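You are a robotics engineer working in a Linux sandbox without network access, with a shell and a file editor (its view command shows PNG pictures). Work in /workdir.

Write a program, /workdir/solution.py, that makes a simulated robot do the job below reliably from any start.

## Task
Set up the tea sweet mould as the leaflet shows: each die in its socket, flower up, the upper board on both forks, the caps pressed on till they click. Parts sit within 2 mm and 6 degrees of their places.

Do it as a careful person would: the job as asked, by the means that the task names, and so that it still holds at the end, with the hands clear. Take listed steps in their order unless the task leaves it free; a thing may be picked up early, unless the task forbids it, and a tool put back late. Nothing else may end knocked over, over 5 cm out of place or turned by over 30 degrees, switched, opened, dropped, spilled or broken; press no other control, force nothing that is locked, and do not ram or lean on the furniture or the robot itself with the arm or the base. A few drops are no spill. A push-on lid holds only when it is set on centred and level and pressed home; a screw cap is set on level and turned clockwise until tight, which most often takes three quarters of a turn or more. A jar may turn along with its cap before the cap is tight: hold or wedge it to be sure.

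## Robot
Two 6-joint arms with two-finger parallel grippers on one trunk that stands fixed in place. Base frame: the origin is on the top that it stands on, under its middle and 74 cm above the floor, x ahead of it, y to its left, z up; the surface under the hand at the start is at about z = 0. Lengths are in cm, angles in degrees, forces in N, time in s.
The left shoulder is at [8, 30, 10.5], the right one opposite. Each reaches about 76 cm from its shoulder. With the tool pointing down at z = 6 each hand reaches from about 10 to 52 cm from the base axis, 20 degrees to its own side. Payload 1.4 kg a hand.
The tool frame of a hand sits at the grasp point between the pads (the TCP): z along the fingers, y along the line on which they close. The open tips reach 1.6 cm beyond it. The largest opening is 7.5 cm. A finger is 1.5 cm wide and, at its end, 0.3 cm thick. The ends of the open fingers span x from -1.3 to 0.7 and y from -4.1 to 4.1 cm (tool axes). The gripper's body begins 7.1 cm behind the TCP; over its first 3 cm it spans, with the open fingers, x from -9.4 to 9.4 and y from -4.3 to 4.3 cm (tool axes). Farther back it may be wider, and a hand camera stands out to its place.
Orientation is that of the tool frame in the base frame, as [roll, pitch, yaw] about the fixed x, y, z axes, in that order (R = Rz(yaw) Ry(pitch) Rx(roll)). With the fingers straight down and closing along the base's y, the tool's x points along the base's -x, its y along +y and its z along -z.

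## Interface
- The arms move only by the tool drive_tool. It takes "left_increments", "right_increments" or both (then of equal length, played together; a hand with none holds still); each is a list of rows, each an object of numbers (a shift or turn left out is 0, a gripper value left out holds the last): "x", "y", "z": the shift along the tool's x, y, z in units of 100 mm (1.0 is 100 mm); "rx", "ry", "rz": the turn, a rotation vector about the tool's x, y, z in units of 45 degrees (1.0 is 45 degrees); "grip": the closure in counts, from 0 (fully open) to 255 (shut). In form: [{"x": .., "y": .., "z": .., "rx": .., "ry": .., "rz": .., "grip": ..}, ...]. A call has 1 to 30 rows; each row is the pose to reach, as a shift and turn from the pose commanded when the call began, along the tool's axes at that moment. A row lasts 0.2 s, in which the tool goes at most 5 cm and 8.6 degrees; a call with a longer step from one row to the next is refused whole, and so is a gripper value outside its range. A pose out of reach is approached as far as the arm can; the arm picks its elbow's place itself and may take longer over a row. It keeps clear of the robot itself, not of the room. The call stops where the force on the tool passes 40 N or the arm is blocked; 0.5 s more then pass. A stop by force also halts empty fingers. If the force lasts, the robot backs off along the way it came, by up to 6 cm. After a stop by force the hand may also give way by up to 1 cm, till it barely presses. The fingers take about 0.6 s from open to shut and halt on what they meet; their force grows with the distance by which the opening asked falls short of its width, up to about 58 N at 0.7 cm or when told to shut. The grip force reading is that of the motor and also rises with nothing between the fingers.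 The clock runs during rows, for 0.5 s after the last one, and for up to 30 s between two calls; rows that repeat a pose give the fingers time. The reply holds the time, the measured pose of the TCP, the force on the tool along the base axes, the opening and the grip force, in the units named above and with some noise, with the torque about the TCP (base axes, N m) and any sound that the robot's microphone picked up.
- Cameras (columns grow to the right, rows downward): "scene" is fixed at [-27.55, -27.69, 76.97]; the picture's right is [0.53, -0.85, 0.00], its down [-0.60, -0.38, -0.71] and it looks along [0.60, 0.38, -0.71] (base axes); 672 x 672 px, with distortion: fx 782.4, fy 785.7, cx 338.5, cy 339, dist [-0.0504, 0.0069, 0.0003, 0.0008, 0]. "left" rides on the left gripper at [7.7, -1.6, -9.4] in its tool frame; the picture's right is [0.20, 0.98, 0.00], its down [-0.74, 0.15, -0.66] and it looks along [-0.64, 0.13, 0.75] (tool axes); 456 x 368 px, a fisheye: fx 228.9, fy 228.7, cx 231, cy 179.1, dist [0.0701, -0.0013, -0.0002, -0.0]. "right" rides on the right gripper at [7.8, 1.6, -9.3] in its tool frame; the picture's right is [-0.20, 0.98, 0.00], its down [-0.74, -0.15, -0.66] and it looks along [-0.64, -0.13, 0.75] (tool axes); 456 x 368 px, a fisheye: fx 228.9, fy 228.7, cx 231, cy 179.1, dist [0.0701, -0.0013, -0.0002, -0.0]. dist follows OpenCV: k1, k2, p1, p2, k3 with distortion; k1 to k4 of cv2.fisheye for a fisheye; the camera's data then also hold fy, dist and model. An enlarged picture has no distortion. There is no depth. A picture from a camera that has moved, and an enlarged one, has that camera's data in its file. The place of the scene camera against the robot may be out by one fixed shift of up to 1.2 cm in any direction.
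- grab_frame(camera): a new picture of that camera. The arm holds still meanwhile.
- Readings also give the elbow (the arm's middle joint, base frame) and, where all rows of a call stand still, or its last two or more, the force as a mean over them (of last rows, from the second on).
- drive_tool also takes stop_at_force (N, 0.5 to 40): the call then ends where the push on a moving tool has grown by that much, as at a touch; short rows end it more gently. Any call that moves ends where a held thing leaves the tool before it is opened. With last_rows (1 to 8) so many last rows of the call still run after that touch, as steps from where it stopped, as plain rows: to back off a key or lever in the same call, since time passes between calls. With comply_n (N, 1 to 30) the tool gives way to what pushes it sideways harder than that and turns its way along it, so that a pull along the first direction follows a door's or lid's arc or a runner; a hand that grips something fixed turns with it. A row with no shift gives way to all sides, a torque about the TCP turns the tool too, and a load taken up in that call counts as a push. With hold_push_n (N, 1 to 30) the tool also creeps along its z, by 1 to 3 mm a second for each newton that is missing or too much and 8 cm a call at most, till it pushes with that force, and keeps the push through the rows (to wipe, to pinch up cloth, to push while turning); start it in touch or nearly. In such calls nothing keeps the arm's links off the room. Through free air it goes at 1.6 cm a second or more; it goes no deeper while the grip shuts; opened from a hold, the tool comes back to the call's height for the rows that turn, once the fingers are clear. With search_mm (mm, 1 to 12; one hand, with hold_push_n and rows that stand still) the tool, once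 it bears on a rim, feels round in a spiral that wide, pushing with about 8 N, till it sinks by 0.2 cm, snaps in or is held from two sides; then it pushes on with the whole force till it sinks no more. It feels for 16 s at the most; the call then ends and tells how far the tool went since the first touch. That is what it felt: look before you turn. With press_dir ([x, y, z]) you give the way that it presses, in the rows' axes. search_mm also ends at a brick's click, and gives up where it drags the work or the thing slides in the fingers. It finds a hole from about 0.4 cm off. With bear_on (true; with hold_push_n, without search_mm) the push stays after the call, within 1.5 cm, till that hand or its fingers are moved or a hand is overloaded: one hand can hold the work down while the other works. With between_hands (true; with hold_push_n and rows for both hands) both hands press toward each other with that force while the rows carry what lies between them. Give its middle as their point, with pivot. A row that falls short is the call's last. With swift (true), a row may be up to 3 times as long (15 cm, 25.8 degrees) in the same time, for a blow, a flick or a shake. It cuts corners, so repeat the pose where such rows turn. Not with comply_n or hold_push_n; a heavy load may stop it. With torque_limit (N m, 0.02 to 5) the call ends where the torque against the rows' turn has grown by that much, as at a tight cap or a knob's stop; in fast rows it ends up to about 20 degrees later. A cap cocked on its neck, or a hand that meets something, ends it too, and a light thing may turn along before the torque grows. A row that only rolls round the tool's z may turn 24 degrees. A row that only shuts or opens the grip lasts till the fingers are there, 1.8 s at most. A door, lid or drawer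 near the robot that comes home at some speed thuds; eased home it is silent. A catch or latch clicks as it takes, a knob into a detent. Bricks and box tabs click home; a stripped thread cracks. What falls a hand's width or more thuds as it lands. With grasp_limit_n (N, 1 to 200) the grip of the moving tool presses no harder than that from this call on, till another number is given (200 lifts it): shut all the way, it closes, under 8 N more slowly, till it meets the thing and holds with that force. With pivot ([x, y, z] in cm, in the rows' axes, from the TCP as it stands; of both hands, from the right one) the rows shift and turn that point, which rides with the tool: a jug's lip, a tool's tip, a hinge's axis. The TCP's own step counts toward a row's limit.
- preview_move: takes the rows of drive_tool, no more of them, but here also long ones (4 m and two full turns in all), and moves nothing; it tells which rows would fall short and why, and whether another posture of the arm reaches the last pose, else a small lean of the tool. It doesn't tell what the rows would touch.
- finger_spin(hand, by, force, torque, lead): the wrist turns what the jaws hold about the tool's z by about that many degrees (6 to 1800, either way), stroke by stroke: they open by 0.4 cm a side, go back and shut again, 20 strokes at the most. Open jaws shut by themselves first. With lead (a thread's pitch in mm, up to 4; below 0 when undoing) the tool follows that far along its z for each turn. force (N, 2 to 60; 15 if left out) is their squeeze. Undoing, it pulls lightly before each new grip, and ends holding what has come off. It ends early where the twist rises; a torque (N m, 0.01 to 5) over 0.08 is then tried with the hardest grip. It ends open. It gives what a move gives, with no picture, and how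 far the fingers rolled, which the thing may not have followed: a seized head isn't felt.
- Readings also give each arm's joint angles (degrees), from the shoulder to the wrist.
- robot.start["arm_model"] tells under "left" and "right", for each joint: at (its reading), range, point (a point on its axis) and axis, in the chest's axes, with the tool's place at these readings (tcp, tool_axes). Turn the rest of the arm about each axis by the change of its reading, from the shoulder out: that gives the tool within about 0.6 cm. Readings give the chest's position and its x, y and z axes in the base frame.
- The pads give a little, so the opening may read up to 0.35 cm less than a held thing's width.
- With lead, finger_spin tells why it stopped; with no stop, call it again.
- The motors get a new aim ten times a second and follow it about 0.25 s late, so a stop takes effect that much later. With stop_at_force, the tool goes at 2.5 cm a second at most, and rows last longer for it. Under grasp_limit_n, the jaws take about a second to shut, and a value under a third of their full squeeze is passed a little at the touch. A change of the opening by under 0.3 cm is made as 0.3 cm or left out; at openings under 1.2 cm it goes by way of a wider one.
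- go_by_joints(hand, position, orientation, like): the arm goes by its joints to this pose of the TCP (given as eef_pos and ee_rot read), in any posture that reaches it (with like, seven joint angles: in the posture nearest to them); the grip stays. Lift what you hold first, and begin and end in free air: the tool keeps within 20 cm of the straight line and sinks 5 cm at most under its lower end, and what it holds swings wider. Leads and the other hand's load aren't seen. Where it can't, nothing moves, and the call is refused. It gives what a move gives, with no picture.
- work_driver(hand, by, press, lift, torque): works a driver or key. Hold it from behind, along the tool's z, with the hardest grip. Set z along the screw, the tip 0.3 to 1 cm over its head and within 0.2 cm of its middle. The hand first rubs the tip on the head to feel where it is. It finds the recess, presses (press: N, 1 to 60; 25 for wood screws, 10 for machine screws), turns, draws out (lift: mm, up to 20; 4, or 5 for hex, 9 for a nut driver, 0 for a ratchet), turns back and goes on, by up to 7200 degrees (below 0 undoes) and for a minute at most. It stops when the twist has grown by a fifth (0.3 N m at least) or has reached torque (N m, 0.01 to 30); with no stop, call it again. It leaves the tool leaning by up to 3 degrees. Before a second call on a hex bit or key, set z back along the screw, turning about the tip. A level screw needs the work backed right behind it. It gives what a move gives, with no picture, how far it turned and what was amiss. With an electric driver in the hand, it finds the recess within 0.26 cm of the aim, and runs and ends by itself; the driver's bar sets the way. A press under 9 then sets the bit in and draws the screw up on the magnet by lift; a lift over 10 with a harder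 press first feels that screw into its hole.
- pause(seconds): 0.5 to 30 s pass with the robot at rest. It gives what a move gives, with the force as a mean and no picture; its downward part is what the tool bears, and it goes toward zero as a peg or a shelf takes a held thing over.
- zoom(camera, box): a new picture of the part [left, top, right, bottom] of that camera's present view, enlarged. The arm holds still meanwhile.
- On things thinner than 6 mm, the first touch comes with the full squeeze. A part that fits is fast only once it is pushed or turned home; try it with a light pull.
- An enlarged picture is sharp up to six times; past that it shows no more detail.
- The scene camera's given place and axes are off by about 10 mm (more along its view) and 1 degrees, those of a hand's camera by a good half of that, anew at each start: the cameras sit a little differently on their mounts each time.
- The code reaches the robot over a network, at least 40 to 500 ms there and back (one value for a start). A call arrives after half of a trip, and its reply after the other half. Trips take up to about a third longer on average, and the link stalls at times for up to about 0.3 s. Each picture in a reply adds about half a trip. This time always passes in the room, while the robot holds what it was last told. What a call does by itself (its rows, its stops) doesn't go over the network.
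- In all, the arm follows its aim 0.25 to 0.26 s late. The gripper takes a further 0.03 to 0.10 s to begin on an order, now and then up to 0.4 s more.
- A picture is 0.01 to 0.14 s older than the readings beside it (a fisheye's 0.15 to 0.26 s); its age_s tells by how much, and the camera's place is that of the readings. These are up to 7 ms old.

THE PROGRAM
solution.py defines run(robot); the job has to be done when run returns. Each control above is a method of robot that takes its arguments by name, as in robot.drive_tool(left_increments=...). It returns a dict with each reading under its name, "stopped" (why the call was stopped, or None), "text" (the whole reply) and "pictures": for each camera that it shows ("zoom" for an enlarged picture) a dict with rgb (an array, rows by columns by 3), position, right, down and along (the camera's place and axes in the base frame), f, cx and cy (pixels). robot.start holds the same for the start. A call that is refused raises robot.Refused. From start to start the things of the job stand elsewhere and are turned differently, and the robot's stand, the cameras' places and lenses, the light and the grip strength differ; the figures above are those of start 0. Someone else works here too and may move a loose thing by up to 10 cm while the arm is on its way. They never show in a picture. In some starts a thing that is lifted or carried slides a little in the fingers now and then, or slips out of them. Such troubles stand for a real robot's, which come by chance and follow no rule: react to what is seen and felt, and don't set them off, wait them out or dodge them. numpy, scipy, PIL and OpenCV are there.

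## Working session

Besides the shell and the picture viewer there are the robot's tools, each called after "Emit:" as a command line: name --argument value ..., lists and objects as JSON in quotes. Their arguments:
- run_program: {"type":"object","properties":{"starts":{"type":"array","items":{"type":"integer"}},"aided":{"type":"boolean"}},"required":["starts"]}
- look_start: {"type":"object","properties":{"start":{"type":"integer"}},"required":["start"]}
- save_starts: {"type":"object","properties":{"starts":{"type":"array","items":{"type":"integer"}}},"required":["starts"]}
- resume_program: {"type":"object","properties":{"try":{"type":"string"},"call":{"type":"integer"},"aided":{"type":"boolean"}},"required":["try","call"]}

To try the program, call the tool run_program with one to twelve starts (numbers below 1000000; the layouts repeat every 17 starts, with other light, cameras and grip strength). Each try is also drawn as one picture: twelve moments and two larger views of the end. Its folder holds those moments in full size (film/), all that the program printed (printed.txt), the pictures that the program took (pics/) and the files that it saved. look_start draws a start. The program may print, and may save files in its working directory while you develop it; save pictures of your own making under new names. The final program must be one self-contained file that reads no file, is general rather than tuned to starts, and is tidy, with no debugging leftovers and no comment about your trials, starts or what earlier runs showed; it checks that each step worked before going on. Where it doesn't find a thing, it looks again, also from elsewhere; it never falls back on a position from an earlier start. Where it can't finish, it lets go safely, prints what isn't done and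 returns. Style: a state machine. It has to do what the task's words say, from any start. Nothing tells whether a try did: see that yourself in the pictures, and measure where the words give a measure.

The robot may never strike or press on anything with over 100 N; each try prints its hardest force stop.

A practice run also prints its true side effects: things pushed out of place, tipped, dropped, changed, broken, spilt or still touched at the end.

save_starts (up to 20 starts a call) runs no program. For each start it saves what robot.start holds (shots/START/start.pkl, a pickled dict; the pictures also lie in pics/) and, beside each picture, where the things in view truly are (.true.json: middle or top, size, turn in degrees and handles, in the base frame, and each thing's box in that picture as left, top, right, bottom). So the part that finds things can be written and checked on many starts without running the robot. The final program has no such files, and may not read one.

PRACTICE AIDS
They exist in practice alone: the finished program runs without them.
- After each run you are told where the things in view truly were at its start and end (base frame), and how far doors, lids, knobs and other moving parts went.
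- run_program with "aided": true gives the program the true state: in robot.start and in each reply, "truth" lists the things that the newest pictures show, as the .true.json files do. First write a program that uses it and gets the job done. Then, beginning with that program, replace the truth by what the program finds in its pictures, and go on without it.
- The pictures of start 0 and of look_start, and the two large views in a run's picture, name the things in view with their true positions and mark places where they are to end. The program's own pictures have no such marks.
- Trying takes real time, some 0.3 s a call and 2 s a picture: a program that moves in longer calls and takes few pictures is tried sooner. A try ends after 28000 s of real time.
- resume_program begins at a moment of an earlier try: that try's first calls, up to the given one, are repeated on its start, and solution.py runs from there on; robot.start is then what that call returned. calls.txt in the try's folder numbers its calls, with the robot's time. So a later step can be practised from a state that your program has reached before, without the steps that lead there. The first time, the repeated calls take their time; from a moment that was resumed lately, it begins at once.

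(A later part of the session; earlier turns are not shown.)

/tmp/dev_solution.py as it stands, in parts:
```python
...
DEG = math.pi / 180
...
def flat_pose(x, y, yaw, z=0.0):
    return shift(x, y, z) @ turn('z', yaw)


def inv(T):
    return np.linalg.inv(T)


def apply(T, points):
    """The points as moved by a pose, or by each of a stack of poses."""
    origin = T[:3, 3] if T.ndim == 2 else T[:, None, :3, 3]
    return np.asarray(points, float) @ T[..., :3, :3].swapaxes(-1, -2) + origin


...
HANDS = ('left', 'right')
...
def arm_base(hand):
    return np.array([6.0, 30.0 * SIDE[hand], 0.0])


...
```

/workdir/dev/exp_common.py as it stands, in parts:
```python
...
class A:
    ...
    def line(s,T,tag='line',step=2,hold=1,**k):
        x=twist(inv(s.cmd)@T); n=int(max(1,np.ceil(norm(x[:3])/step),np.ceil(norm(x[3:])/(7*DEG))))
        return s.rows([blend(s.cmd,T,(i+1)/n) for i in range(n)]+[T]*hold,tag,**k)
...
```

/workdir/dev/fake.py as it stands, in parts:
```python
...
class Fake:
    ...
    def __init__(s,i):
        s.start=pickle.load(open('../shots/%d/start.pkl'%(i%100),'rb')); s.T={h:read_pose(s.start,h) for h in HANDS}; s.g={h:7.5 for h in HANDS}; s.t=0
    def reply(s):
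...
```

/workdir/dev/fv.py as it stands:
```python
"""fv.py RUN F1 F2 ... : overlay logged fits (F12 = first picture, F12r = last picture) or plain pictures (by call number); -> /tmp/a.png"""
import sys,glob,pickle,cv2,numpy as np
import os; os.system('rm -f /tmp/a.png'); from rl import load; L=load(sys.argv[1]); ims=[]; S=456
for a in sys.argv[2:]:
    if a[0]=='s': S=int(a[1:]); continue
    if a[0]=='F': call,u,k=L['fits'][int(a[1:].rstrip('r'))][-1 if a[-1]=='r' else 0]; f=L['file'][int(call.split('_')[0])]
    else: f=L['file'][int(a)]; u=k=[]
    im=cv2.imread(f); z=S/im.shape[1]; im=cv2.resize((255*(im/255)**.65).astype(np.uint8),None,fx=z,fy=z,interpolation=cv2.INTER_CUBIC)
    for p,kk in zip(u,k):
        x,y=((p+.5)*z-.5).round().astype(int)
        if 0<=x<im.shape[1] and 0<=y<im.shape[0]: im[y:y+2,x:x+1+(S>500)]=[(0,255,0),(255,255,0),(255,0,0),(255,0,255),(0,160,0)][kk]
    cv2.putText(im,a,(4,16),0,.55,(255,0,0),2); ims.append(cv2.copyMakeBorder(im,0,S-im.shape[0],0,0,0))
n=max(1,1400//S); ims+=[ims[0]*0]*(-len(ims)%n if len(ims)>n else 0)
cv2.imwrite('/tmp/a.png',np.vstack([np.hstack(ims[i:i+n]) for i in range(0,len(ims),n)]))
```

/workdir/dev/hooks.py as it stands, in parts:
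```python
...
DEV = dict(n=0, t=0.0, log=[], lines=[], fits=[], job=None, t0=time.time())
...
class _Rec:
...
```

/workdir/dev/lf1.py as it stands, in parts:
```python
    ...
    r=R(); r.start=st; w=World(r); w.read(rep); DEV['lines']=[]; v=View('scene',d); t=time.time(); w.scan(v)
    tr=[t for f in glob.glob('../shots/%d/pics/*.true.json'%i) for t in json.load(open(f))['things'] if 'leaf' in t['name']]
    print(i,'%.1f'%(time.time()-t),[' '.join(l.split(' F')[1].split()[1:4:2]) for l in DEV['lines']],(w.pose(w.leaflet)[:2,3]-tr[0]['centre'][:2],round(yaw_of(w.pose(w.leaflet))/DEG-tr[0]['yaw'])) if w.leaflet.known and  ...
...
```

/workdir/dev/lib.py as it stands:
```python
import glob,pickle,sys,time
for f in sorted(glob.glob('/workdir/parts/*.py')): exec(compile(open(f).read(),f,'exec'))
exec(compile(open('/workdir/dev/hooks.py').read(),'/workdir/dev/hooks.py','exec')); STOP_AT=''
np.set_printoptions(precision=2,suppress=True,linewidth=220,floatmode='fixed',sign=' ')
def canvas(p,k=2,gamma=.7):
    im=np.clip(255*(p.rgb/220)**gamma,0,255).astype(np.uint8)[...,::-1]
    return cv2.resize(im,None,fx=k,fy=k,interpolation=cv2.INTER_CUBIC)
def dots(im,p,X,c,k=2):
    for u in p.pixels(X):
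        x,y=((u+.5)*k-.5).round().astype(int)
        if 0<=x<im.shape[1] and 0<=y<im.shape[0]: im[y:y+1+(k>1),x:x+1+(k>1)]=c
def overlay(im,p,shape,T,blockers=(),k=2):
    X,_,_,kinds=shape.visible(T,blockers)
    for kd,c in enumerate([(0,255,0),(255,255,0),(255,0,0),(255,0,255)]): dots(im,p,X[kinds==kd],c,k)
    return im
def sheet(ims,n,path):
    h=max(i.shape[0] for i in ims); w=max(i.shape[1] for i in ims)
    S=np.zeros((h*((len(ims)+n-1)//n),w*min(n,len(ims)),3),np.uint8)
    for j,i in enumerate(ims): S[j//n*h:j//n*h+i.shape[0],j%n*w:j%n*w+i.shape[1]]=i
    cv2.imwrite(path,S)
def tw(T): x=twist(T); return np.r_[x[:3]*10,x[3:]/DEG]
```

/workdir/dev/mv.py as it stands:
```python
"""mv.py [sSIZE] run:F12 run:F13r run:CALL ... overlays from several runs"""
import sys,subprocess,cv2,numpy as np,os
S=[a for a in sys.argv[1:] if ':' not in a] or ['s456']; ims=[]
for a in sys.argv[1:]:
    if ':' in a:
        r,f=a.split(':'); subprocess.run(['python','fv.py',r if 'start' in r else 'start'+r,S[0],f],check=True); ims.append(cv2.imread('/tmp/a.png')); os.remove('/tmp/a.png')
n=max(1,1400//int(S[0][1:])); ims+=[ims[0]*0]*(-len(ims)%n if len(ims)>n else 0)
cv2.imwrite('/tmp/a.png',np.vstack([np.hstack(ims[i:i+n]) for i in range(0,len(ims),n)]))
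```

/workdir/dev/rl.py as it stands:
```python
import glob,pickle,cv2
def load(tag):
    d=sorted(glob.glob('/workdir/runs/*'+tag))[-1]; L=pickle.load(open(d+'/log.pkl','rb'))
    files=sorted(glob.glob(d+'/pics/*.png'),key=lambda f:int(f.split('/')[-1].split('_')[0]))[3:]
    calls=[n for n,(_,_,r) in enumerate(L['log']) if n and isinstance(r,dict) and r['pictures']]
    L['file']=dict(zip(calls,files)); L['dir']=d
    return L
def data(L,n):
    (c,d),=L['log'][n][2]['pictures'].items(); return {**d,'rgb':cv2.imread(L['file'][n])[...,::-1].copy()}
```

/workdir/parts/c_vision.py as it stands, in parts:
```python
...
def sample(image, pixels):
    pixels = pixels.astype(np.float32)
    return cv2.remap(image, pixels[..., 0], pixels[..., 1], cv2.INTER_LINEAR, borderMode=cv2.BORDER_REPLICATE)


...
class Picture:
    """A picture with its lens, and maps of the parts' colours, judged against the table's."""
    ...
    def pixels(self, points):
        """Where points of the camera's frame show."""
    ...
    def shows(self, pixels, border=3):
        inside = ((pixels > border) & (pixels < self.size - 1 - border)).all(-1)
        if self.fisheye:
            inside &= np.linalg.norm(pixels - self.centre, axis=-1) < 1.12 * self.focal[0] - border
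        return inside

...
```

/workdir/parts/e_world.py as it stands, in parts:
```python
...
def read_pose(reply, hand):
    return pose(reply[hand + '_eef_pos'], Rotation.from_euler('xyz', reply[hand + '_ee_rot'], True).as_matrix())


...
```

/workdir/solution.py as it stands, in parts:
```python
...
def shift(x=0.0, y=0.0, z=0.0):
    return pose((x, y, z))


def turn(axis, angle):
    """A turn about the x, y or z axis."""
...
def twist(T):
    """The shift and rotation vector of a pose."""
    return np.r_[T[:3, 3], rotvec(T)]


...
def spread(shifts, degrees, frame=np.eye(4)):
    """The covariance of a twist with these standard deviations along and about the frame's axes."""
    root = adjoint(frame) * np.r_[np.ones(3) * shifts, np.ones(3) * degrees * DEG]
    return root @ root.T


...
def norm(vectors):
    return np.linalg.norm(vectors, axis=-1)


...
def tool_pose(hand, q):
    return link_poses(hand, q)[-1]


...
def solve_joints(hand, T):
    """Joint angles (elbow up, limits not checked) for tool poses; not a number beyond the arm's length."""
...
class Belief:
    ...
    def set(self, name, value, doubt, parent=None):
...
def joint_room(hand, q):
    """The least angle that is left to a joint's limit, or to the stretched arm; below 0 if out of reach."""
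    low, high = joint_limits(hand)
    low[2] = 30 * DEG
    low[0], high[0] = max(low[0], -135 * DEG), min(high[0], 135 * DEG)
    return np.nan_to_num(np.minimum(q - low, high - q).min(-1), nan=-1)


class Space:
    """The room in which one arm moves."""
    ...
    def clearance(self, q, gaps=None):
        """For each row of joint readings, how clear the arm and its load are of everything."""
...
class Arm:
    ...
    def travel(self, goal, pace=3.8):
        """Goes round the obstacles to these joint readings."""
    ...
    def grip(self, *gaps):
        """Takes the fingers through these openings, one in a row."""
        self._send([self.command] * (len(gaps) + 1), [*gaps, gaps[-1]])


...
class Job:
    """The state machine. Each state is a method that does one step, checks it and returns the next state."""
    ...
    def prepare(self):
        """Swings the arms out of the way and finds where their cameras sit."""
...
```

View /workdir/runs/015_start1/film/04_136s.png

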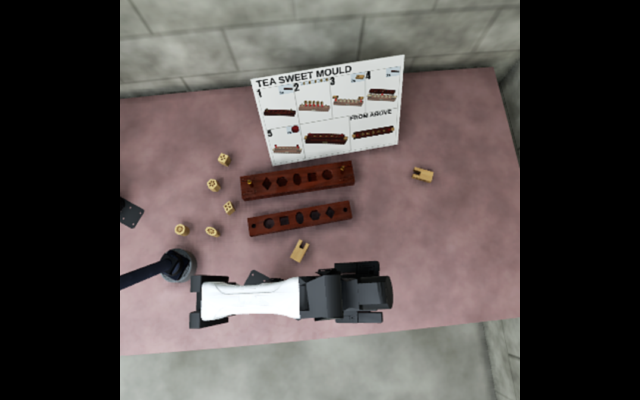

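```bash
cd /workdir/dev && python - <<'E'
from lib import *
from rl import *
L=load('start1')
for n in range(58,70):
    name,k,r=L['log'][n]
    print(n,name,list(k), np.array(r['left_joint angles']), np.array(r['left_eef_pos'])) if 'left_eef_pos' in r else print(n,name,k)
print(L['log'][61][2]['text'])
E
cd /workdir; ./n 1 | awk '$1<=41' | grep -E 'identify|STATE|travel|leaflet' | cut -c1-200;  ./n 1 | awk '$1>75 && $1<200' | grep -E 'identify|STATE (choose|survey)' | cut -c1-160
```

```text
58 drive_tool ['right_increments'] [-59.70 -22.10   0.00  98.20  79.50  90.20   0.30] [ 16.19  47.54  22.97]
59 grab_frame {'camera': 'right'}
60 drive_tool ['right_increments'] [-59.70 -22.10   0.00  98.20  79.50  90.20   0.30] [ 16.19  47.54  22.97]
61 drive_tool ['left_increments'] [-50.60  13.70   0.00  93.40  75.60  45.70  75.70] [ 37.37  45.08  18.43]
62 drive_tool ['left_increments'] [-48.60  12.40   0.00  95.80  72.80  46.80  76.90] [ 37.75  44.07  17.77]
63 drive_tool ['left_increments'] [-45.80  12.50   0.00  92.90  80.30  49.50  72.40] [ 36.86  41.65  18.44]
64 drive_tool ['left_increments'] [-43.00  11.20   0.00  94.90  77.10  49.00  74.40] [ 37.70  40.29  18.30]
65 drive_tool ['left_increments'] [-41.30  11.10   0.00  93.70  80.30  51.30  74.10] [ 37.23  39.22  18.39]
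66 drive_tool ['left_increments'] [-39.70  10.60   0.00  94.60  78.50  50.80  75.10] [ 37.77  38.41  18.34]
67 drive_tool ['left_increments'] [-38.10  10.20   0.00  94.60  77.90  51.70  75.40] [ 38.02  37.70  18.28]
68 drive_tool ['left_increments'] [  33.40    8.10    0.00  101.30   30.20   58.30   82.10] [34.93 -3.99 19.08]
69 grab_frame {'camera': 'left'}
time: 134.4
left_eef_pos: [37.37, 45.08, 18.43]
left_ee_rot: [-170.0, -43.4, -56.6]
left_contact_force: [0.6, 0.1, 2.6]
left_moment: [-0.08, 0.05, 0.04]
left_finger_gap: 7.52
left_grasp_force: 0.1
left_joint angles: [-50.6, 13.7, 0.0, 93.4, 75.6, 45.7, 75.7]
left_elbow: [11.19, 36.38, 36.19]
right_eef_pos: [16.21, -47.33, 22.86]
right_ee_rot: [180.0, 23.7, 120.2]
right_contact_force: [-0.1, 0.2, -0.4]
right_moment: [0.01, 0.0, -0.04]
right_finger_gap: 7.52
right_grasp_force: 0.1
right_joint angles: [-59.4, -22.0, 0.0, 98.3, 80.0, 90.2, 0.3]
right_elbow: [2.0, -23.2, 35.0]
left joints allow a turn about the tool's z of: [200.0, -40.0]
the left forearm leant on something, up to 44 N
chest position: [0.0, 0.01, 10.51]
chest axes: [[1.0, -0.0001, 0.0], [0.0001, 1.0, 0.0], [0.0, 0.0, 1.0]]
hardest press of base, trunk or arm so far: 43 N
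stops so far: 1
stopped in row 23 (left hand): the arm was blocked (forearm on something outside); the commanded pose is now the measured one
0 0s STATE prepare
13 23s STATE survey
14 23s identify leaflet scene rival 0 [60.2 -21.1 0.0] -56.25 0.00 F2 q0.96 p0.00 e144 s7 [8.6 -1.4 12.1 -1.5 -0.6 3.1]
15 23s identify lower scene rival 0.59 [37.9 -21.5 -0.0] 125.08 0.00 F3 q0.88 p0.00 e148 s12 [0.2 -3.8 -4.0 -0.0 0.1 0.2]
16 23s identify upper scene rival 0.35 [27.5 -27.3 0.0] -53.68 0.00 F4 q0.99 p0.00 e140 s12 [1.5 -0.0 1.3 -1.0 -0.3 0.4]
17 23s identify fork scene rival 0.25 [58.3 -56.0 -0.0] -74.48 0.00 F5 q0.92 p0.00 e28 s32 [-0.1 2.2 -5.1 0.4 -0.5 -5.6]
18 23s identify fork scene rival 0.27 [19.0 -31.7 -0.0] 173.79 0.00 F6 q0.84 p0.00 e19 s33 [1.0 -0.2 -1.8 0.8 -0.6 5.9]
19 23s identify round scene rival 0.53 [8.2 3.9 0.0] 0.00 0.00 F7 q0.97 p0.98 e48 s35 [-1.5 -1.2 1.5 -0.4 0.4 -3.4]
20 23s identify hexagonal scene rival 0.31 [24.8 2.6 0.0] 0.00 0.00 F8 q0.98 p0.95 e31 s33 [1.2 -2.5 0.3 -0.3 0.3 -11.0]
21 23s identify square scene rival 0.30 [34.0 4.1 0.0] 30.00 0.00 F9 q0.97 p0.93 e27 s32 [-2.0 -2.4 -0.4 -0.1 0.4 -25.8]
22 23s identify oval scene rival 0.29 [12.0 -5.0 0.0] 166.15 0.00 F10 q0.96 p0.97 e38 s34 [-0.6 0.7 0.8 0.3 -0.3 15.6]
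23 23s identify diamond scene rival 0.34 [20.8 -5.8 0.0] 110.77 0.00 F11 q0.97 p0.94 e28 s34 [-1.5 -1.4 0.5 0.3 0.2 -4.9]
27 48s   first leaflet left F13 q0.96 p0.00 e94 s9 [-3.2 -7.1 3.3 -1.0 0.9 0.2]
27 48s   MOVED leaflet 5.80
27 48s track leaflet left 2.10 F14 q0.95 p0.00 e94 s9 [-2.3 -7.8 0.0 -0.7 0.7 0.2]
32 54s   first leaflet left F24 q0.64 p0.00 e78 s10 [-4.2 -3.0 -3.0 -0.8 -0.1 0.1]
32 54s track leaflet left 2.27 F25 q0.64 p0.00 e78 s10 [-4.2 -3.0 -3.1 -0.9 -0.2 0.1]
34 54s travel left 7 [60.0 -22.0 98.0 80.0 0.0 0.0]
38 73s track leaflet right 3.17 F34 q0.89 p0.00 e78 s5 [5.7 2.5 -3.6 -0.5 0.9 -1.8]
39 73s identify cap right rival 0 [25.5 -53.0 0.0] 0.00 0.00 F40 q0.93 p0.00 e13 s27 [1.6 -0.9 -1.1 0.2 -0.2 0.2]
41 80s track leaflet right 2.72 F42 q0.94 p0.00 e53 s8 [1.6 6.7 -2.3 -0.7 0.3 -0.3]
41 80s travel right 2 [-60.0 -22.0 98.0 80.0 0.0 0.0]
97 214s identify fork right rival 0.19 [21.8 65.6 0.0] 12.41 0.00 F119 q0.25 p0.00 e25 s15 [-1.6 -3.5 -0.6 -0.2 -1.3 -4.6]
98 214s identify diamond right rival 0.16 [2.2 47.2 0.0] 124.62 0.00 F120 q0.17 p0.14 e3 s22 [-0.5 0.4 -0.1 -0.0 0.0 4.6]
110 254s identify cap right rival 0 [19.9 -50.7 0.0] 0.00 0.00 F137 q0.92 p0.00 e8 s30 [1.7 0.0 -0.4 0.1 -0.0 2.0]
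110 254s STATE choose
141 299s STATE choose
171 346s STATE choose
```

```bash
cd /workdir && python - <<'E'
import cv2,numpy as np
d='runs/015_start1/pics/'
a=cv2.imread(d+'000_scene.png'); b=cv2.imread(d+'000_left.png'); c=cv2.imread(d+'006_left.png')
S=np.zeros((736,672+456,3),np.uint8); S[:672,:672]=a; S[:368,672:]=b; S[368:,672:]=c
cv2.imwrite('/tmp/a.png',S)
E
cat runs/015_start1/pics/000_scene.json; ls shots; cat shots/1/pics/*scene.true.json | head -c 1500
```

```text
{"position": [13.11, -42.56, 105.89], "right": [0.4483, -0.8939, 0.0], "down": [-0.8683, -0.4355, -0.2375], "along": [0.2123, 0.1065, -0.9714], "f": 570.3, "cx": 338.5, "cy": 339.0, "fy": 572.6, "dist": [-0.0504, 0.0069, 0.0003, 0.0008, 0], "model": "radial", "age_s": 0.041}0
1
10
11
12
13
14
15
16
2
3
4
5
6
7
8
9
{"time_s": 0.0, "things": [{"name": "lower die board", "centre": [40.0, -19.6, 4.3], "size": [35.6, 7.2, 8.7], "yaw": 126.0, "tilt": 0, "foot_top_z": [0.0, 8.7], "box": [202, 270, 395, 338]}, {"name": "round sweet die", "centre": [9.7, 4.8, 2.0], "size": [3.2, 3.2, 4.0], "yaw": -161.0, "tilt": 0, "foot_top_z": [0.0, 4.0], "box": [92, 377, 117, 397]}, {"name": "square sweet die", "centre": [35.5, 4.9, 2.0], "size": [2.6, 2.6, 4.0], "yaw": -86.0, "tilt": 0, "foot_top_z": [0.0, 4.0], "box": [164, 257, 187, 280]}, {"name": "oval sweet die", "centre": [13.6, -4.1, 2.0], "size": [2.4, 3.8, 4.0], "yaw": 2.0, "tilt": 0, "foot_top_z": [0.0, 4.0], "box": [144, 381, 169, 399]}, {"name": "hexagonal sweet die", "centre": [26.5, 3.5, 2.0], "size": [3.4, 2.9, 4.0], "yaw": -131.0, "tilt": 0, "foot_top_z": [0.0, 4.0], "box": [146, 300, 169, 322]}, {"name": "diamond sweet die", "centre": [22.4, -4.8, 2.0], "size": [3.0, 4.0, 4.0], "yaw": 106.0, "tilt": 0, "foot_top_z": [0.0, 4.0], "box": [173, 337, 194, 362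]}, {"name": "upper cup board", "centre": [29.6, -25.9, 1.2], "size": [32.0, 5.6, 2.4], "yaw": -53.0, "tilt": 0, "foot_top_z": [0.0, 2.4], "box": [213, 336, 391, 398]}, {"name": "spacer fork", "centre": [20.7, -30.5, 0.8], "size": [6.2, 3.4, 1.6], "yaw": 180.0, "tilt": 0, "foot_top_z": [0.0, 1.6], "box": [297, 408, 318, 441]}, {"name": "spacer fork", "centre": [60.3, -54.5, 0.8], "size": [6.2, 3.4, 1.6], "yaw": -80.0, "tilt": 0, "foot_top_z": [0.0, 1.6], "box": [490, 280, 527, 308]}, {"name"
```

View /tmp/a.png

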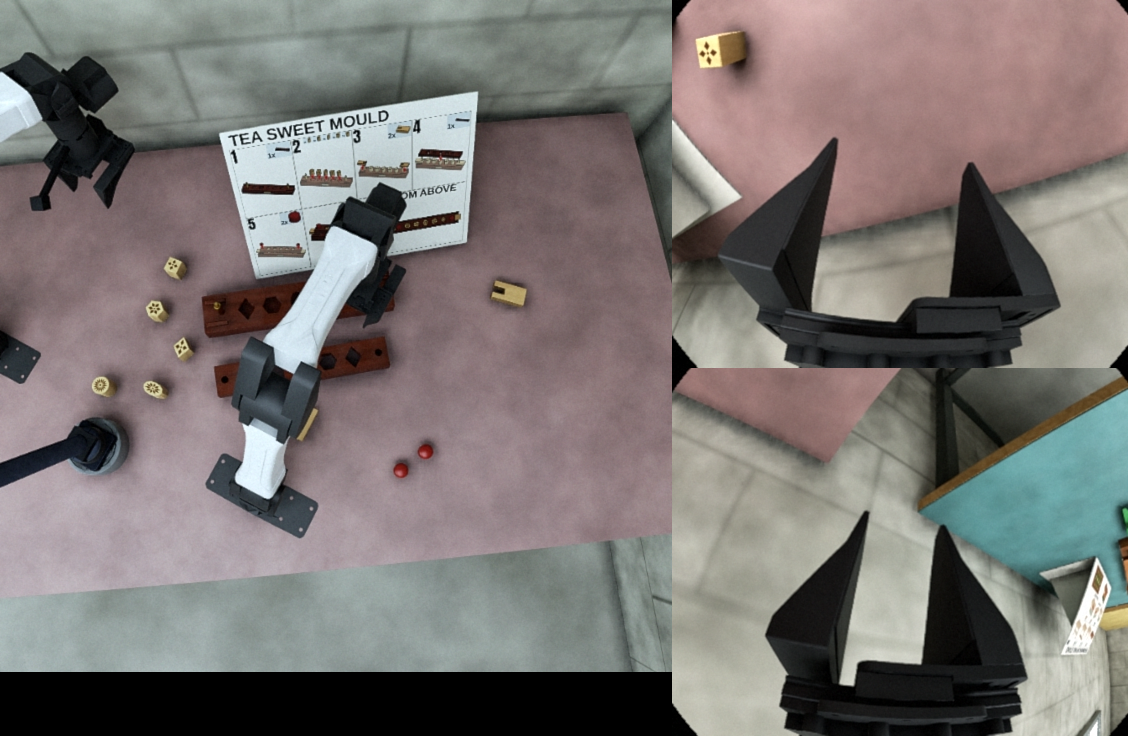

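```bash
cd /workdir/dev && cat > tops.py <<'E'
from lib import *
import json
ims=[]
for i in range(17):
    st=pickle.load(open('../shots/%d/start.pkl'%i,'rb')); p=Picture(st['pictures']['scene'])
    k=1.25
    ys,xs=np.meshgrid(110-np.arange(int(220*k))/k,120-np.arange(int(170*k))/k)
    X=apply(inv(p.pose),np.dstack([xs,ys,0*xs]).reshape(-1,3)); u=p.pixels(X); ok=p.shows(u,0)&(X[:,2]>1)&(np.hypot(X[:,0],X[:,1])/X[:,2]<1.2)
    im=(sample(p.rgb,u.reshape(*xs.shape,2))*ok.reshape(*xs.shape,1)).astype(np.uint8)[...,::-1].copy()
    P=lambda x,y:(int((110-y)*k),int((120-x)*k))
    for h in HANDS:
        b=arm_base(h); cv2.circle(im,P(b[0],b[1]),3,(0,255,0),-1); cv2.circle(im,P(b[0],b[1]),int(47*k),(0,255,0),1)
    for f in glob.glob('../shots/%d/pics/*.true.json'%i):
        for t in json.load(open(f))['things']:
            if 'leaflet' in t['name']:
                T=flat_pose(*t['centre'][:2],t['yaw']*DEG); a=apply(T,[(-100,20,0),(100,20,0)]); cv2.line(im,P(*a[0,:2]),P(*a[1,:2]),(0,0,255),1)
            else: cv2.circle(im,P(*t['centre'][:2]),1,(255,0,0),-1)
    cv2.putText(im,str(i),(3,15),0,.5,(0,255,255)); ims.append(im)
sheet(ims,5,'/tmp/a.png')
E
python tops.py
```

```text
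(no output)
```

View /tmp/a.png

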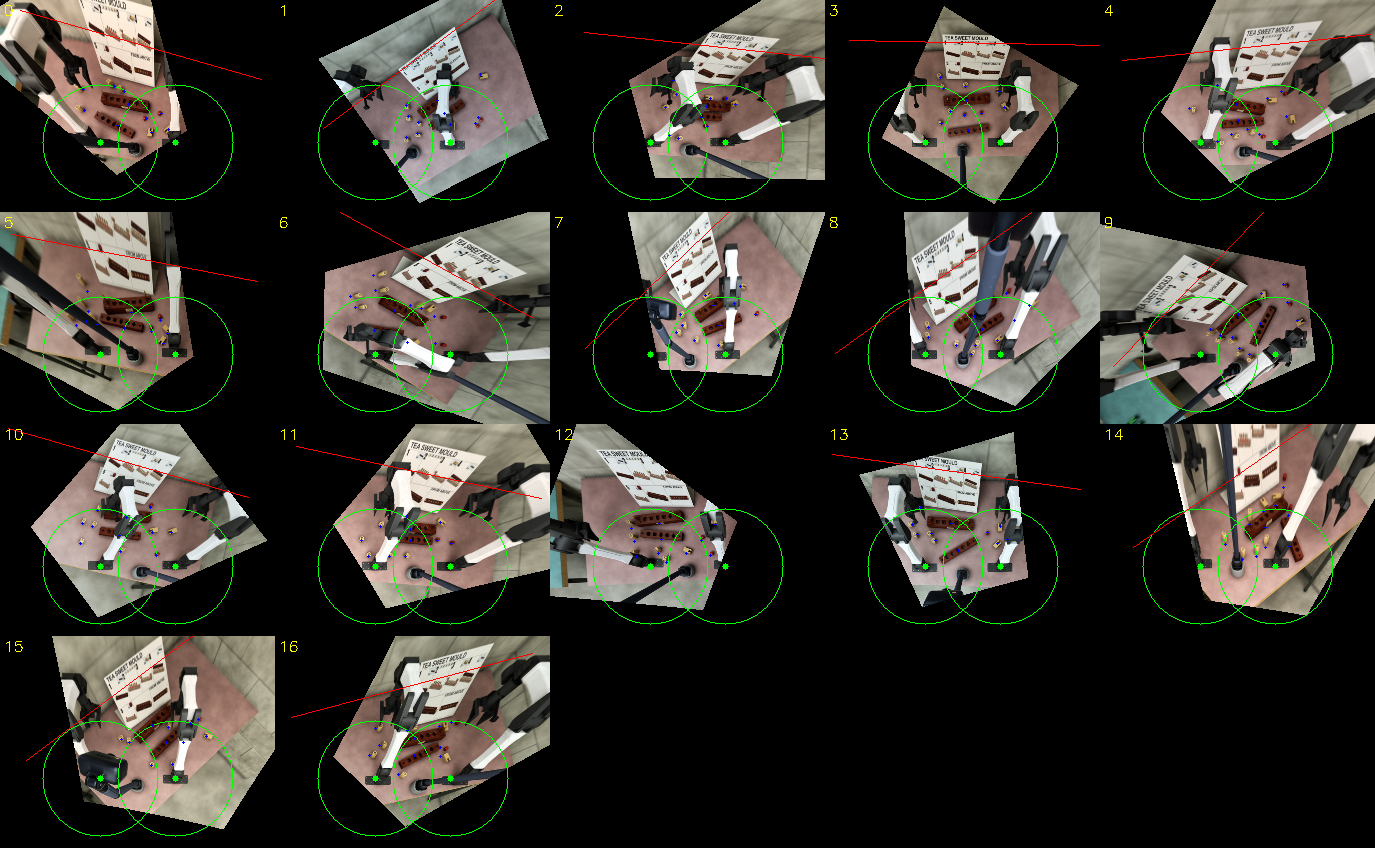

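```bash
cd /workdir/dev && cat > tops2.py <<'E'
from lib import *
import json
ims=[]
for i in range(17):
    st=pickle.load(open('../shots/%d/start.pkl'%i,'rb'))
    th=[t for f in glob.glob('../shots/%d/pics/*.true.json'%i) for t in json.load(open(f))['things']]
    lf=[t for t in th if 'leaflet' in t['name']]
    if not lf: continue
    T=flat_pose(*lf[0]['centre'][:2],lf[0]['yaw']*DEG)
    loc=apply(inv(T),[t['centre'] for t in th if 'leaflet' not in t['name']])
    print(i,'bases',apply(inv(T),[arm_base(h) for h in HANDS])[:,:2].ravel(),'things',loc.min(0)[:2],loc.max(0)[:2])
    k=1.9
    xs,ys=np.meshgrid(np.arange(int(180*k))/k-90,35-np.arange(int(100*k))/k)
    im=np.zeros((*xs.shape,3),np.uint8)
    for c in ('left','right','scene'):
        p=Picture(st['pictures'][c])
        X=apply(inv(p.pose)@T,np.dstack([xs,ys,0*xs]).reshape(-1,3)); u=p.pixels(X); ok=(p.shows(u,0)&(X[:,2]>1)&(np.hypot(X[:,0],X[:,1])/X[:,2]<1.8)).reshape(xs.shape)
        im[ok]=sample(p.rgb,u.reshape(*xs.shape,2)).astype(np.uint8)[...,::-1][ok]
    P=lambda x,y:(int((90+x)*k),int((35-y)*k))
    for y in (10,20): 
        for x in range(-90,90,10): cv2.line(im,P(x,y),P(x+3,y),(0,0,255),1)
    cv2.putText(im,str(i),(3,15),0,.5,(0,255,255)); ims.append(im)
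sheet(ims,4,'/tmp/a.png')
E
python tops2.py
```

```text
0 bases [-10.03 -64.05  47.64 -47.51] things [-34.04 -47.05] [ 40.12 -17.51]
1 bases [-73.67 -13.85 -25.75 -49.96] things [-51.32 -50.06] [26.49 -5.40]
2 bases [-38.35 -61.85  21.33 -55.58] things [-28.73 -56.06] [ 26.37 -10.76]
3 bases [-37.96 -60.17  22.04 -59.12] things [-26.56 -50.17] [25.04 -8.26]
4 bases [-44.83 -51.50  14.84 -57.77] things [-50.23 -51.92] [26.43 -7.50]
5 bases [-12.69 -61.04  46.21 -49.59] things [-35.41 -43.08] [ 36.76 -13.61]
6 bases [  2.61 -66.58  55.08 -37.50] things [-37.03 -49.85] [ 40.73 -11.86]
7 bases [-66.29 -18.98 -23.13 -60.66] things [-38.74 -54.31] [ 23.30 -12.70]
8 bases [-42.16 -22.64   6.38 -57.91] things [-31.94 -47.25] [48.62 -7.12]
9 bases [-45.03 -23.19  -3.35 -66.35] things [-24.60 -60.19] [ 41.94 -15.55]
10 bases [  0.68 -65.86  58.36 -49.33] things [-22.48 -52.12] [48.35 -9.29]
11 bases [-18.60 -61.10  40.09 -48.63] things [-33.33 -53.95] [ 37.69 -16.03]
13 bases [-14.47 -58.69  44.94 -50.34] things [-28.87 -41.88] [ 47.95 -12.04]
14 bases [-64.92 -23.15 -15.77 -57.57] things [-38.20 -50.90] [26.11 -9.61]
15 bases [-61.96 -27.06 -14.04 -63.17] things [-29.89 -52.46] [ 29.46 -12.41]
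16 bases [-47.95 -44.09  10.01 -59.62] things [-47.07 -45.69] [22.43 -5.63]
```

View /tmp/a.png

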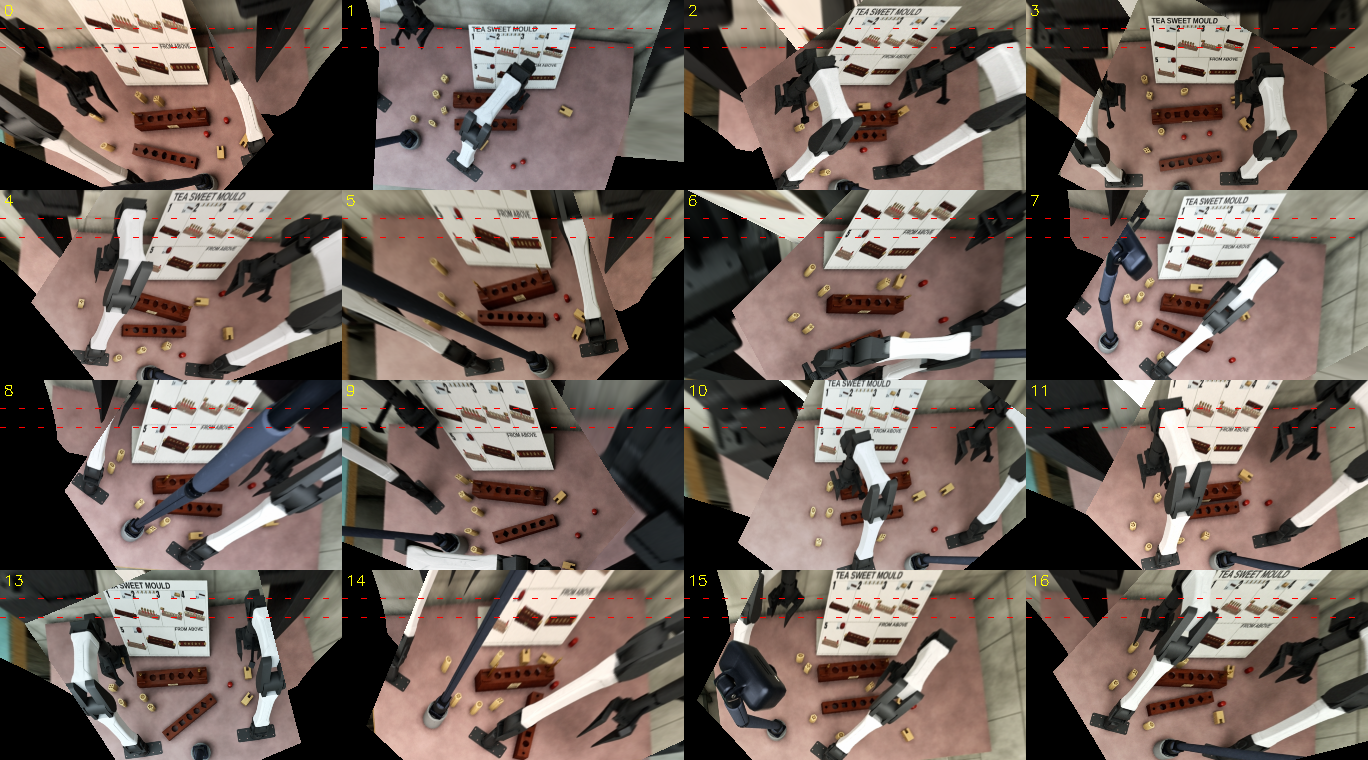

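```bash
cd /workdir && ./n 4 | awk '$1>=66 && $1<=83' | grep -v track | cut -c1-200; ./n 4 | awk '$1>=170 && $1<=219' | grep -v track | cut -c1-330
```

```text
66 118s identify diamond right rival 0.38 [16.1 -8.0 0.0] 96.92 0.00 F69 q0.95 p0.94 e28 s49 [-1.8 -0.6 1.7 0.3 0.3 14.9]
67 118s identify round right rival 0.00 [10.7 69.2 0.0] 11.25 0.00 F70 q0.00 p0.00 e0 s0 [0.0 0.0 0.0 0.0 0.0 0.0]
67 118s STATE choose
67 118s PLAN diamond die right 0.25 diamond die 4.99
67 118s STATE approach
68 126s travel right 2 [63.6 -0.2 114.6 61.4 -1.6 6.2]
75 134s STATE take
76 134s grasp error [-1.1 0.4 -0.1 -0.0 -0.5 0.1]
77 136s grasp error [0.7 0.1 -0.2 -0.0 0.1 -0.3]
78 137s gap 2.29 2.40
81 140s   first diamond die right F76 q0.46 p0.39 e21 s71 [1.2 -4.3 -4.6 -12.1 -7.8 -2.2]
81 140s   MOVED diamond die 5.29
81 140s in hand [3.7 -0.8 6.6 1.4 -14.2 2.9]
81 140s STATE carry
81 140s SETBACK the diamond die sits badly in the fingers
81 140s STATE recover
82 143s STATE set_down
82 143s travel right 5 [-70.6 -16.1 129.4 70.3 -10.4 64.9]
172 284s in hand [0.3 0.5 -0.6 -0.6 -0.0 -0.1]
172 284s STATE carry
172 284s travel left 3 [-37.0 28.7 71.6 71.0 -5.0 -27.6]
176 292s STATE insert
177 295s   nudge 0.10 [-0.8 0.2 -0.5 0.1 0.3 -0.3]
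178 296s   nudge 0.20 [2.0 0.0 -0.5 -0.1 -0.2 0.1]
179 297s   nudge 0.07 [-0.5 -0.4 -1.1 0.2 0.2 -0.1]
181 297s align 0.05 [-0.3 -0.4 -0.7 0.2 0.2 -0.0]
184 301s INSERTED square die [-0.2 -0.5 0.9 0.0 -0.3 -0.1]
184 301s STATE release
188 305s JUDGED square die True 0.31 [-0.2 -0.4 0.9 -0.1 0.3 -0.1]
188 305s STATE choose
188 305s PLAN round die left 0.61 round die 9.99
188 305s STATE approach
189 308s travel left 3 [-80.3 -30.8 136.4 67.9 -7.6 -43.1]
196 316s REPLY {'left hand out of reach, approached as far as the arm can': "row 4 (row 4: the arm would meet the robot's body; short by 0.9 cm and 0.0 degrees)"}
196 316s SETBACK a pose was out of reach
196 316s STATE recover
200 324s STATE choose
200 324s STATE inspect
204 328s JUDGED square die True 0.07 [-0.2 -0.1 0.1 -0.1 0.1 -0.2]
204 328s travel left 2 [60.0 -22.0 98.0 80.0 0.0 0.0]
210 340s JUDGED hexagonal die True 0.08 [-0.1 -0.2 0.1 -0.1 -0.0 -0.1]
210 340s STATE choose
210 340s PLAN round die left 0.65 round die 9.98
210 340s STATE approach
210 340s travel right 2 [-60.0 -22.0 98.0 80.0 0.0 0.0]
212 347s travel left 2 [-79.7 -30.7 135.9 68.1 -7.4 -41.9]
219 357s REPLY {'left hand out of reach, approached as far as the arm can': "row 4 (row 4: the arm would meet the robot's body; short by 0.8 cm and 0.0 degrees)"}
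219 357s SETBACK a pose was out of reach
219 357s STATE recover
```

```bash
cd /workdir && ./n 12 | grep -B4 -A3 'SETBACK a pose' | cut -c1-330
```

```text
173 227s track diamond die left 0.81 F95 q0.98 p0.96 e28 s85 [0.1 -0.4 0.4 0.1 0.1 -0.2]
173 227s track upper board left 1.95 F96 q0.99 p0.00 e110 s12 [-0.3 -0.3 -0.9 -0.2 -0.2 -0.1]
176 229s track diamond die left 1.06 F97 q0.96 p0.97 e28 s91 [0.1 -0.4 0.5 -0.0 -0.0 0.1]
177 231s REPLY {'left hand out of reach, approached as far as the arm can': "row 5 (row 5: the arm would meet the robot's body; short by 0.6 cm and 0.0 degrees)"}
177 231s SETBACK a pose was out of reach
177 231s STATE recover
182 240s STATE choose
182 240s STATE inspect
--
452 568s travel left 4 [-81.4 49.1 45.5 66.5 -1.1 -2.8]
456 576s track cap 2 left 0.77 F209 q0.94 p0.00 e12 s83 [-0.1 -1.0 -0.3 -0.3 -0.2 2.4]
459 578s track cap 2 left 0.93 F210 q0.95 p0.00 e13 s89 [0.5 -0.4 0.3 -1.2 -0.3 3.9]
460 580s REPLY {'left hand out of reach, approached as far as the arm can': 'row 6 (row 6: the arm would meet the other arm; short by 0.5 cm and 0.0 degrees)'}
460 580s SETBACK a pose was out of reach
460 580s STATE recover
465 588s STATE choose
465 588s STATE inspect
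```

```bash
cd /workdir/dev && python - <<'E'
from lib import *
from rl import *
for tag,ns in (('start4',(196,219)),('start12',(177,460))):
  L=load(tag)
  for n in ns:
    name,k,r=L['log'][n]
    print(n,name, np.array(r['left_joint angles']), np.array(r['left_eef_pos']),np.array(r['left_ee_rot']),np.array(r['left_elbow']),np.array(r['right_joint angles']), r['left_finger_gap'])
    T=read_pose(r,'left'); print('  cam',apply(T,(8.1,-1.6,-10.7)),'plate',apply(T,[(-9.2,-3.9,-7),(-9.2,3.9,-7),(0,-3.9,-7),(0,3.9,-7)]).ravel())
E
python mv.py s456 4:F76 4:F77 4:F77r 4:194 12:175 12:458; ./../n 4 | grep -E 'F77|F76|F75|F74'
```

```text
196 drive_tool [ 80.10 -29.90   0.00 140.40  63.20  97.60  42.20] [  7.59  16.77   5.94] [ 178.60    9.80  142.40] [  4.10  41.00  33.41] [-59.70 -22.00   0.00  98.00  80.20  90.10   0.20] 4.89
  cam [-1.31 21.27 15.06] plate [ 11.36   8.73  14.31  16.09  14.93  14.50   4.18  14.26  12.74   8.91  20.46  12.93]
219 drive_tool [ 79.90 -29.80   0.00 140.80  62.60  97.20  41.60] [  7.56  16.75   5.75] [ 178.80    9.50  142.00] [  4.00  40.91  33.40] [-59.90 -21.80   0.00  97.90  80.10  90.00   0.00] 4.89
  cam [-1.25 21.31 14.93] plate [ 11.32   8.68  14.09  16.10  14.84  14.25   4.17  14.26  12.57   8.95  20.43  12.73]
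177 drive_tool [ 82.70 -14.00   0.00 142.70  65.80 107.80 -43.90] [ 15.16  21.25   4.68] [177.50 -22.70  51.60] [  5.41  34.40  36.10] [-60.20 -21.90   0.00  97.50  80.60  89.80  -0.20] 4.21
  cam [ 15.64  25.18  17.60] plate [  4.96  15.14   7.42  10.99  10.20   7.74  10.23  21.80  10.97  16.26  16.85  11.29]
460 drive_tool [ 81.60  48.60   0.00  54.80  57.50  92.10   6.50] [ 13.54 -20.20   3.98] [-179.90   19.20  105.30] [  9.19   8.42  27.99] [-60.30 -22.00   0.00  98.10  80.10  90.00  -0.10] 4.41
  cam [ 9.07 -9.84 11.42] plate [ 11.47 -27.38  13.62  19.00 -25.33  13.61   9.18 -19.00  10.60  16.71 -16.95  10.58]
74 131s track diamond die right 1.48 F74 q0.96 p0.97 e28 s69 [-0.3 0.7 1.1 0.3 0.1 0.1]
76 134s track diamond die right 1.62 F75 q0.91 p0.93 e28 s20 [-1.1 0.5 0.3 0.9 0.7 0.0]
81 140s   first diamond die right F76 q0.46 p0.39 e21 s71 [1.2 -4.3 -4.6 -12.1 -7.8 -2.2]
81 140s track diamond die right 1.55 F77 q0.56 p0.41 e24 s70 [1.4 -4.5 -5.4 -12.0 -7.6 -2.8]
```

View /tmp/a.png

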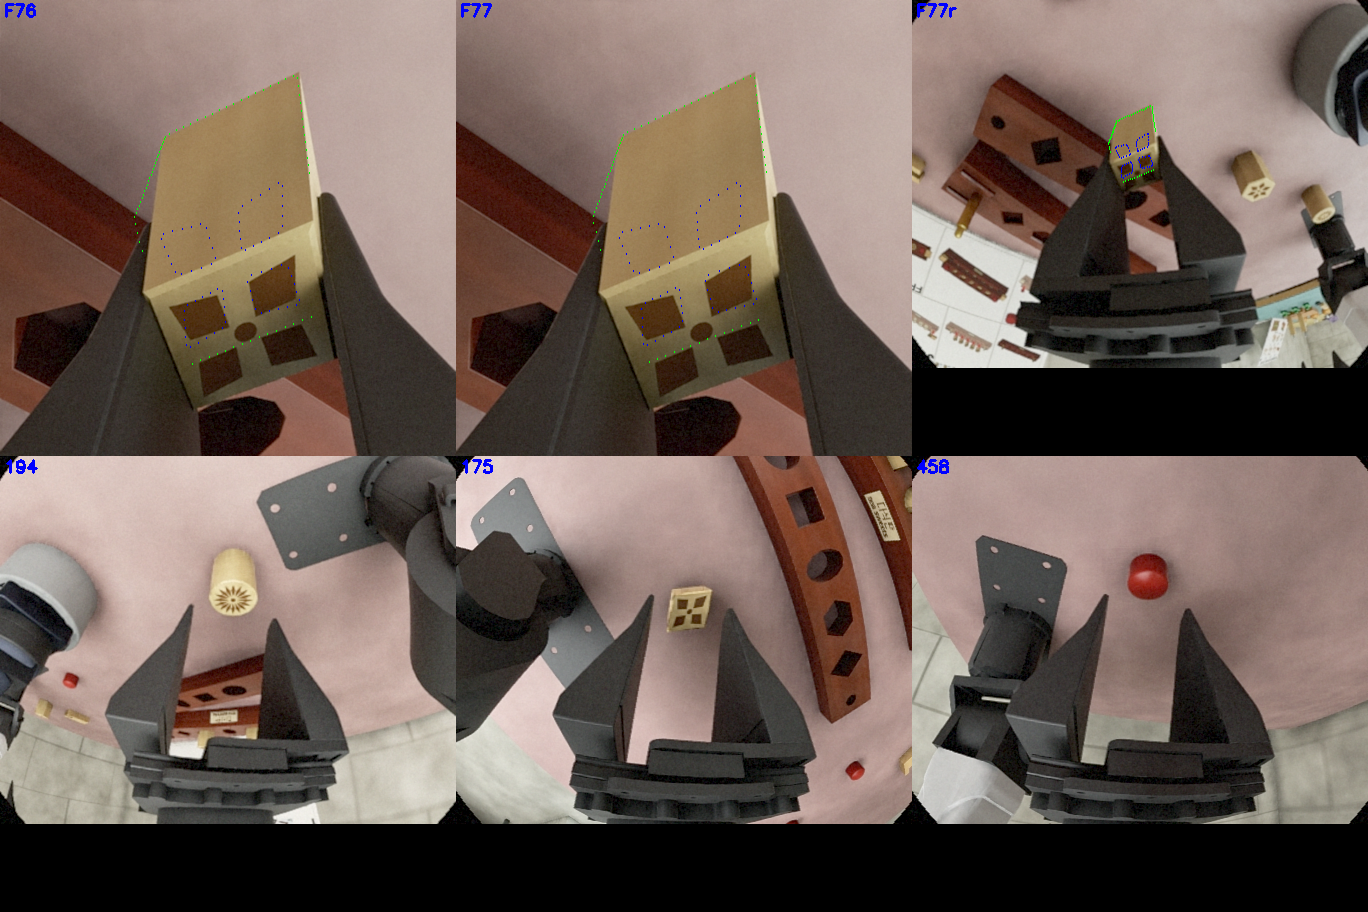

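```bash
cd /workdir && cat > dev/exp4.py <<'E'

def run(robot):
    DEV['job'] = j = Job(_Rec(robot)); w = j.world
    j.prepare()
    rng = np.random.default_rng(1); out = []
    w.leaflet.known = True; w.belief.set('leaflet', flat_pose(64, 0, -90 * DEG), spread(.1, .1))
    arm = j.arms['left']
    sp = Space(w, 'left')
    for q1 in (-100, -75, -45, 10, 60):
        arm.travel(np.array([q1, -10, 105, 75, 0, 0]) * DEG); arm.grip(4.8); sp.gap = 4.8
        n = 0
        while n < 90:
            N = 3000
            T = np.array([flat_pose(*rng.uniform((-4, -28, 0), (26, 52, 6.3)), rng.uniform(1.8, 3.5)) @ turn('y', math.pi + rng.normal() * 18 * DEG) for _ in range(N)])
            q = solve_joints('left', T); qh = solve_joints('left', shift(z=9) @ T)
            ok = (joint_room('left', q) > 3 * DEG) & (joint_room('left', qh) > 3 * DEG) & (abs(q[:, 0] - q1 * DEG) < 22 * DEG)
            T, q, qh = T[ok], q[ok], qh[ok]
            c = sp.clearance(solve_joints('left', T)); 
            for t, cc, qq in zip(T, c, q):
                near = min(norm(t[:2, 3] - b) for b in ((6, 30), (6, -30), (0, 0)))
                if cc < -0.5 or near > 18 or n >= 90: continue
                rows = [dict(zip(('x', 'y', 'z', 'rx', 'ry', 'rz'), map(float, twist(inv(arm.command) @ shift(z=z) @ t) / np.repeat((10, 45 * DEG), 3)))) for z in (9, 0)]
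                try: r = robot.preview_move(left_increments=rows)['text']
                except robot.Refused as e: r = 'REFUSED ' + str(e)
                out.append((t, r)); n += 1
        pickle.dump(out, open('prev.pkl', 'wb'))
E
cat parts/*.py dev/hooks.py > solution.py; echo "STOP_AT=''" >> solution.py; cat dev/exp4.py >> solution.py
```

```text
(no output)
```

Emit:
run_program --starts '[3]' --aided true

```text
start 3: the program crashed; ended at 31 s after 14 calls; force stops 0; side effects: none; picture: runs/016_start3/film.png
truly, at the start (base frame, cm): lower die board middle [39.3, -3.4, 4.3], turned -87.0 degrees; round sweet die middle [30.8, 9.6, 2.0], turned 167.0 degrees; square sweet die middle [49.4, 15.3, 2.0], turned 165.0 degrees; oval sweet die middle [51.0, -2.5, 2.0], turned 13.0 degrees; hexagonal sweet die middle [57.7, 17.7, 2.0], turned -178.0 degrees; diamond sweet die middle [21.4, 17.1, 2.0], turned 162.0 degrees; upper cup board middle [15.4, -4.8, 1.2], turned -82.0 degrees; spacer fork middle [47.1, -29.7, 0.8], turned -77.0 degrees; spacer fork middle [34.1, -33.5, 0.8], turned 35.0 degrees; red post cap middle [27.9, -1.8, 1.1], turned -73.0 degrees; red post cap middle [29.6, -15.1, 1.1], turned 54.0 degrees; sweet mould leaflet middle [65.5, -9.0, 13.3], turned -91.0 degrees
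truly, at the end (base frame, cm): lower die board middle [39.3, -3.4, 4.3], turned -87.0 degrees; round sweet die middle [30.8, 9.6, 2.0], turned 167.0 degrees; square sweet die middle [49.4, 15.3, 2.0], turned 165.0 degrees; oval sweet die middle [51.0, -2.5, 2.0], turned 13.0 degrees; hexagonal sweet die middle [57.7, 17.7, 2.0], turned -178.0 degrees; diamond sweet die middle [21.4, 17.1, 2.0], turned 162.0 degrees; upper cup board middle [15.4, -4.8, 1.2], turned -82.0 degrees; spacer fork middle [47.1, -29.7, 0.8], turned -77.0 degrees; spacer fork middle [34.1, -33.5, 0.8], turned 35.0 degrees; red post cap middle [27.9, -1.8, 1.1], turned -73.0 degrees; red post cap middle [29.6, -15.1, 1.1], turned 54.0 degrees
Traceback (most recent call last):
  File "solution.py", line 1982, in run
    arm.travel(np.array([q1, -10, 105, 75, 0, 0]) * DEG); arm.grip(4.8); sp.gap = 4.8
    ~~~~~~~~~~^^^^^^^^^^^^^^^^^^^^^^^^^^^^^^^^^^^^^^^^^^
  File "solution.py", line 1382, in travel
    self.follow(path, pace)
    ~~~~~~~~~~~^^^^^^^^^^^^
  File "solution.py", line 1371, in follow
    self._send(commands[start:start + 24])
    ~~~~~~~~~~^^^^^^^^^^^^^^^^^^^^^^^^^^^^
  File "solution.py", line 1339, in _send
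    raise Setback(reply['stopped'] or 'a pose was out of reach')
<run_path>.Setback: a pose was out of reach
```

```bash
cd /workdir && cat > dev/exp4.py <<'E'

def run(robot):
    DEV['job'] = j = Job(_Rec(robot)); w = j.world
    j.prepare()
    rng = np.random.default_rng(1); out = []
    w.leaflet.known = True; w.belief.set('leaflet', flat_pose(84, 0, -90 * DEG), spread(.1, .1))
    arm = j.arms['left']
    arm.travel(np.array([-30, -10, 100, 75, 0, 0]) * DEG); arm.grip(4.8)
    sp = Space(w, 'left')
    while len(out) < 500:
        T = np.array([flat_pose(*rng.uniform((-4, -28, 0), (26, 52, 6.3)), rng.uniform(1.8, 3.5)) @ turn('y', math.pi + rng.normal() * 18 * DEG) for _ in range(3000)])
        q = solve_joints('left', T); qh = solve_joints('left', shift(z=6) @ T)
        ok = (joint_room('left', q) > 3 * DEG) & (joint_room('left', qh) > 3 * DEG)
        T, q, qh = T[ok], q[ok], qh[ok]
        for t, cc, qq in zip(T, sp.clearance(solve_joints('left', shift(z=.5) @ T)), qh):
            near = min(norm(t[:2, 3] - b) for b in ((6, 30), (6, -30), (0, 0)))
            if cc < -0.3 or near > 17: continue
            far = shift(x=9, z=6) @ t; qf = solve_joints('left', far)
            if not joint_room('left', qf) > 0: continue
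            poses = [tool_pose('left', arm.q + s * (qf - arm.q)) for s in (.33, .66, 1)] + [t]
            rows = [dict(zip(('x', 'y', 'z', 'rx', 'ry', 'rz'), map(float, twist(inv(arm.command) @ p) / np.repeat((10, 45 * DEG), 3)))) for p in poses]
            try: r = robot.preview_move(left_increments=rows)['text']
            except robot.Refused as e: r = 'REFUSED ' + str(e)
            out.append((t, far, r))
            if len(out) >= 500: break
        pickle.dump(out, open('prev.pkl', 'wb'))
E
cat parts/*.py dev/hooks.py > solution.py; echo "STOP_AT=''" >> solution.py; cat dev/exp4.py >> solution.py
```

```text
(no output)
```

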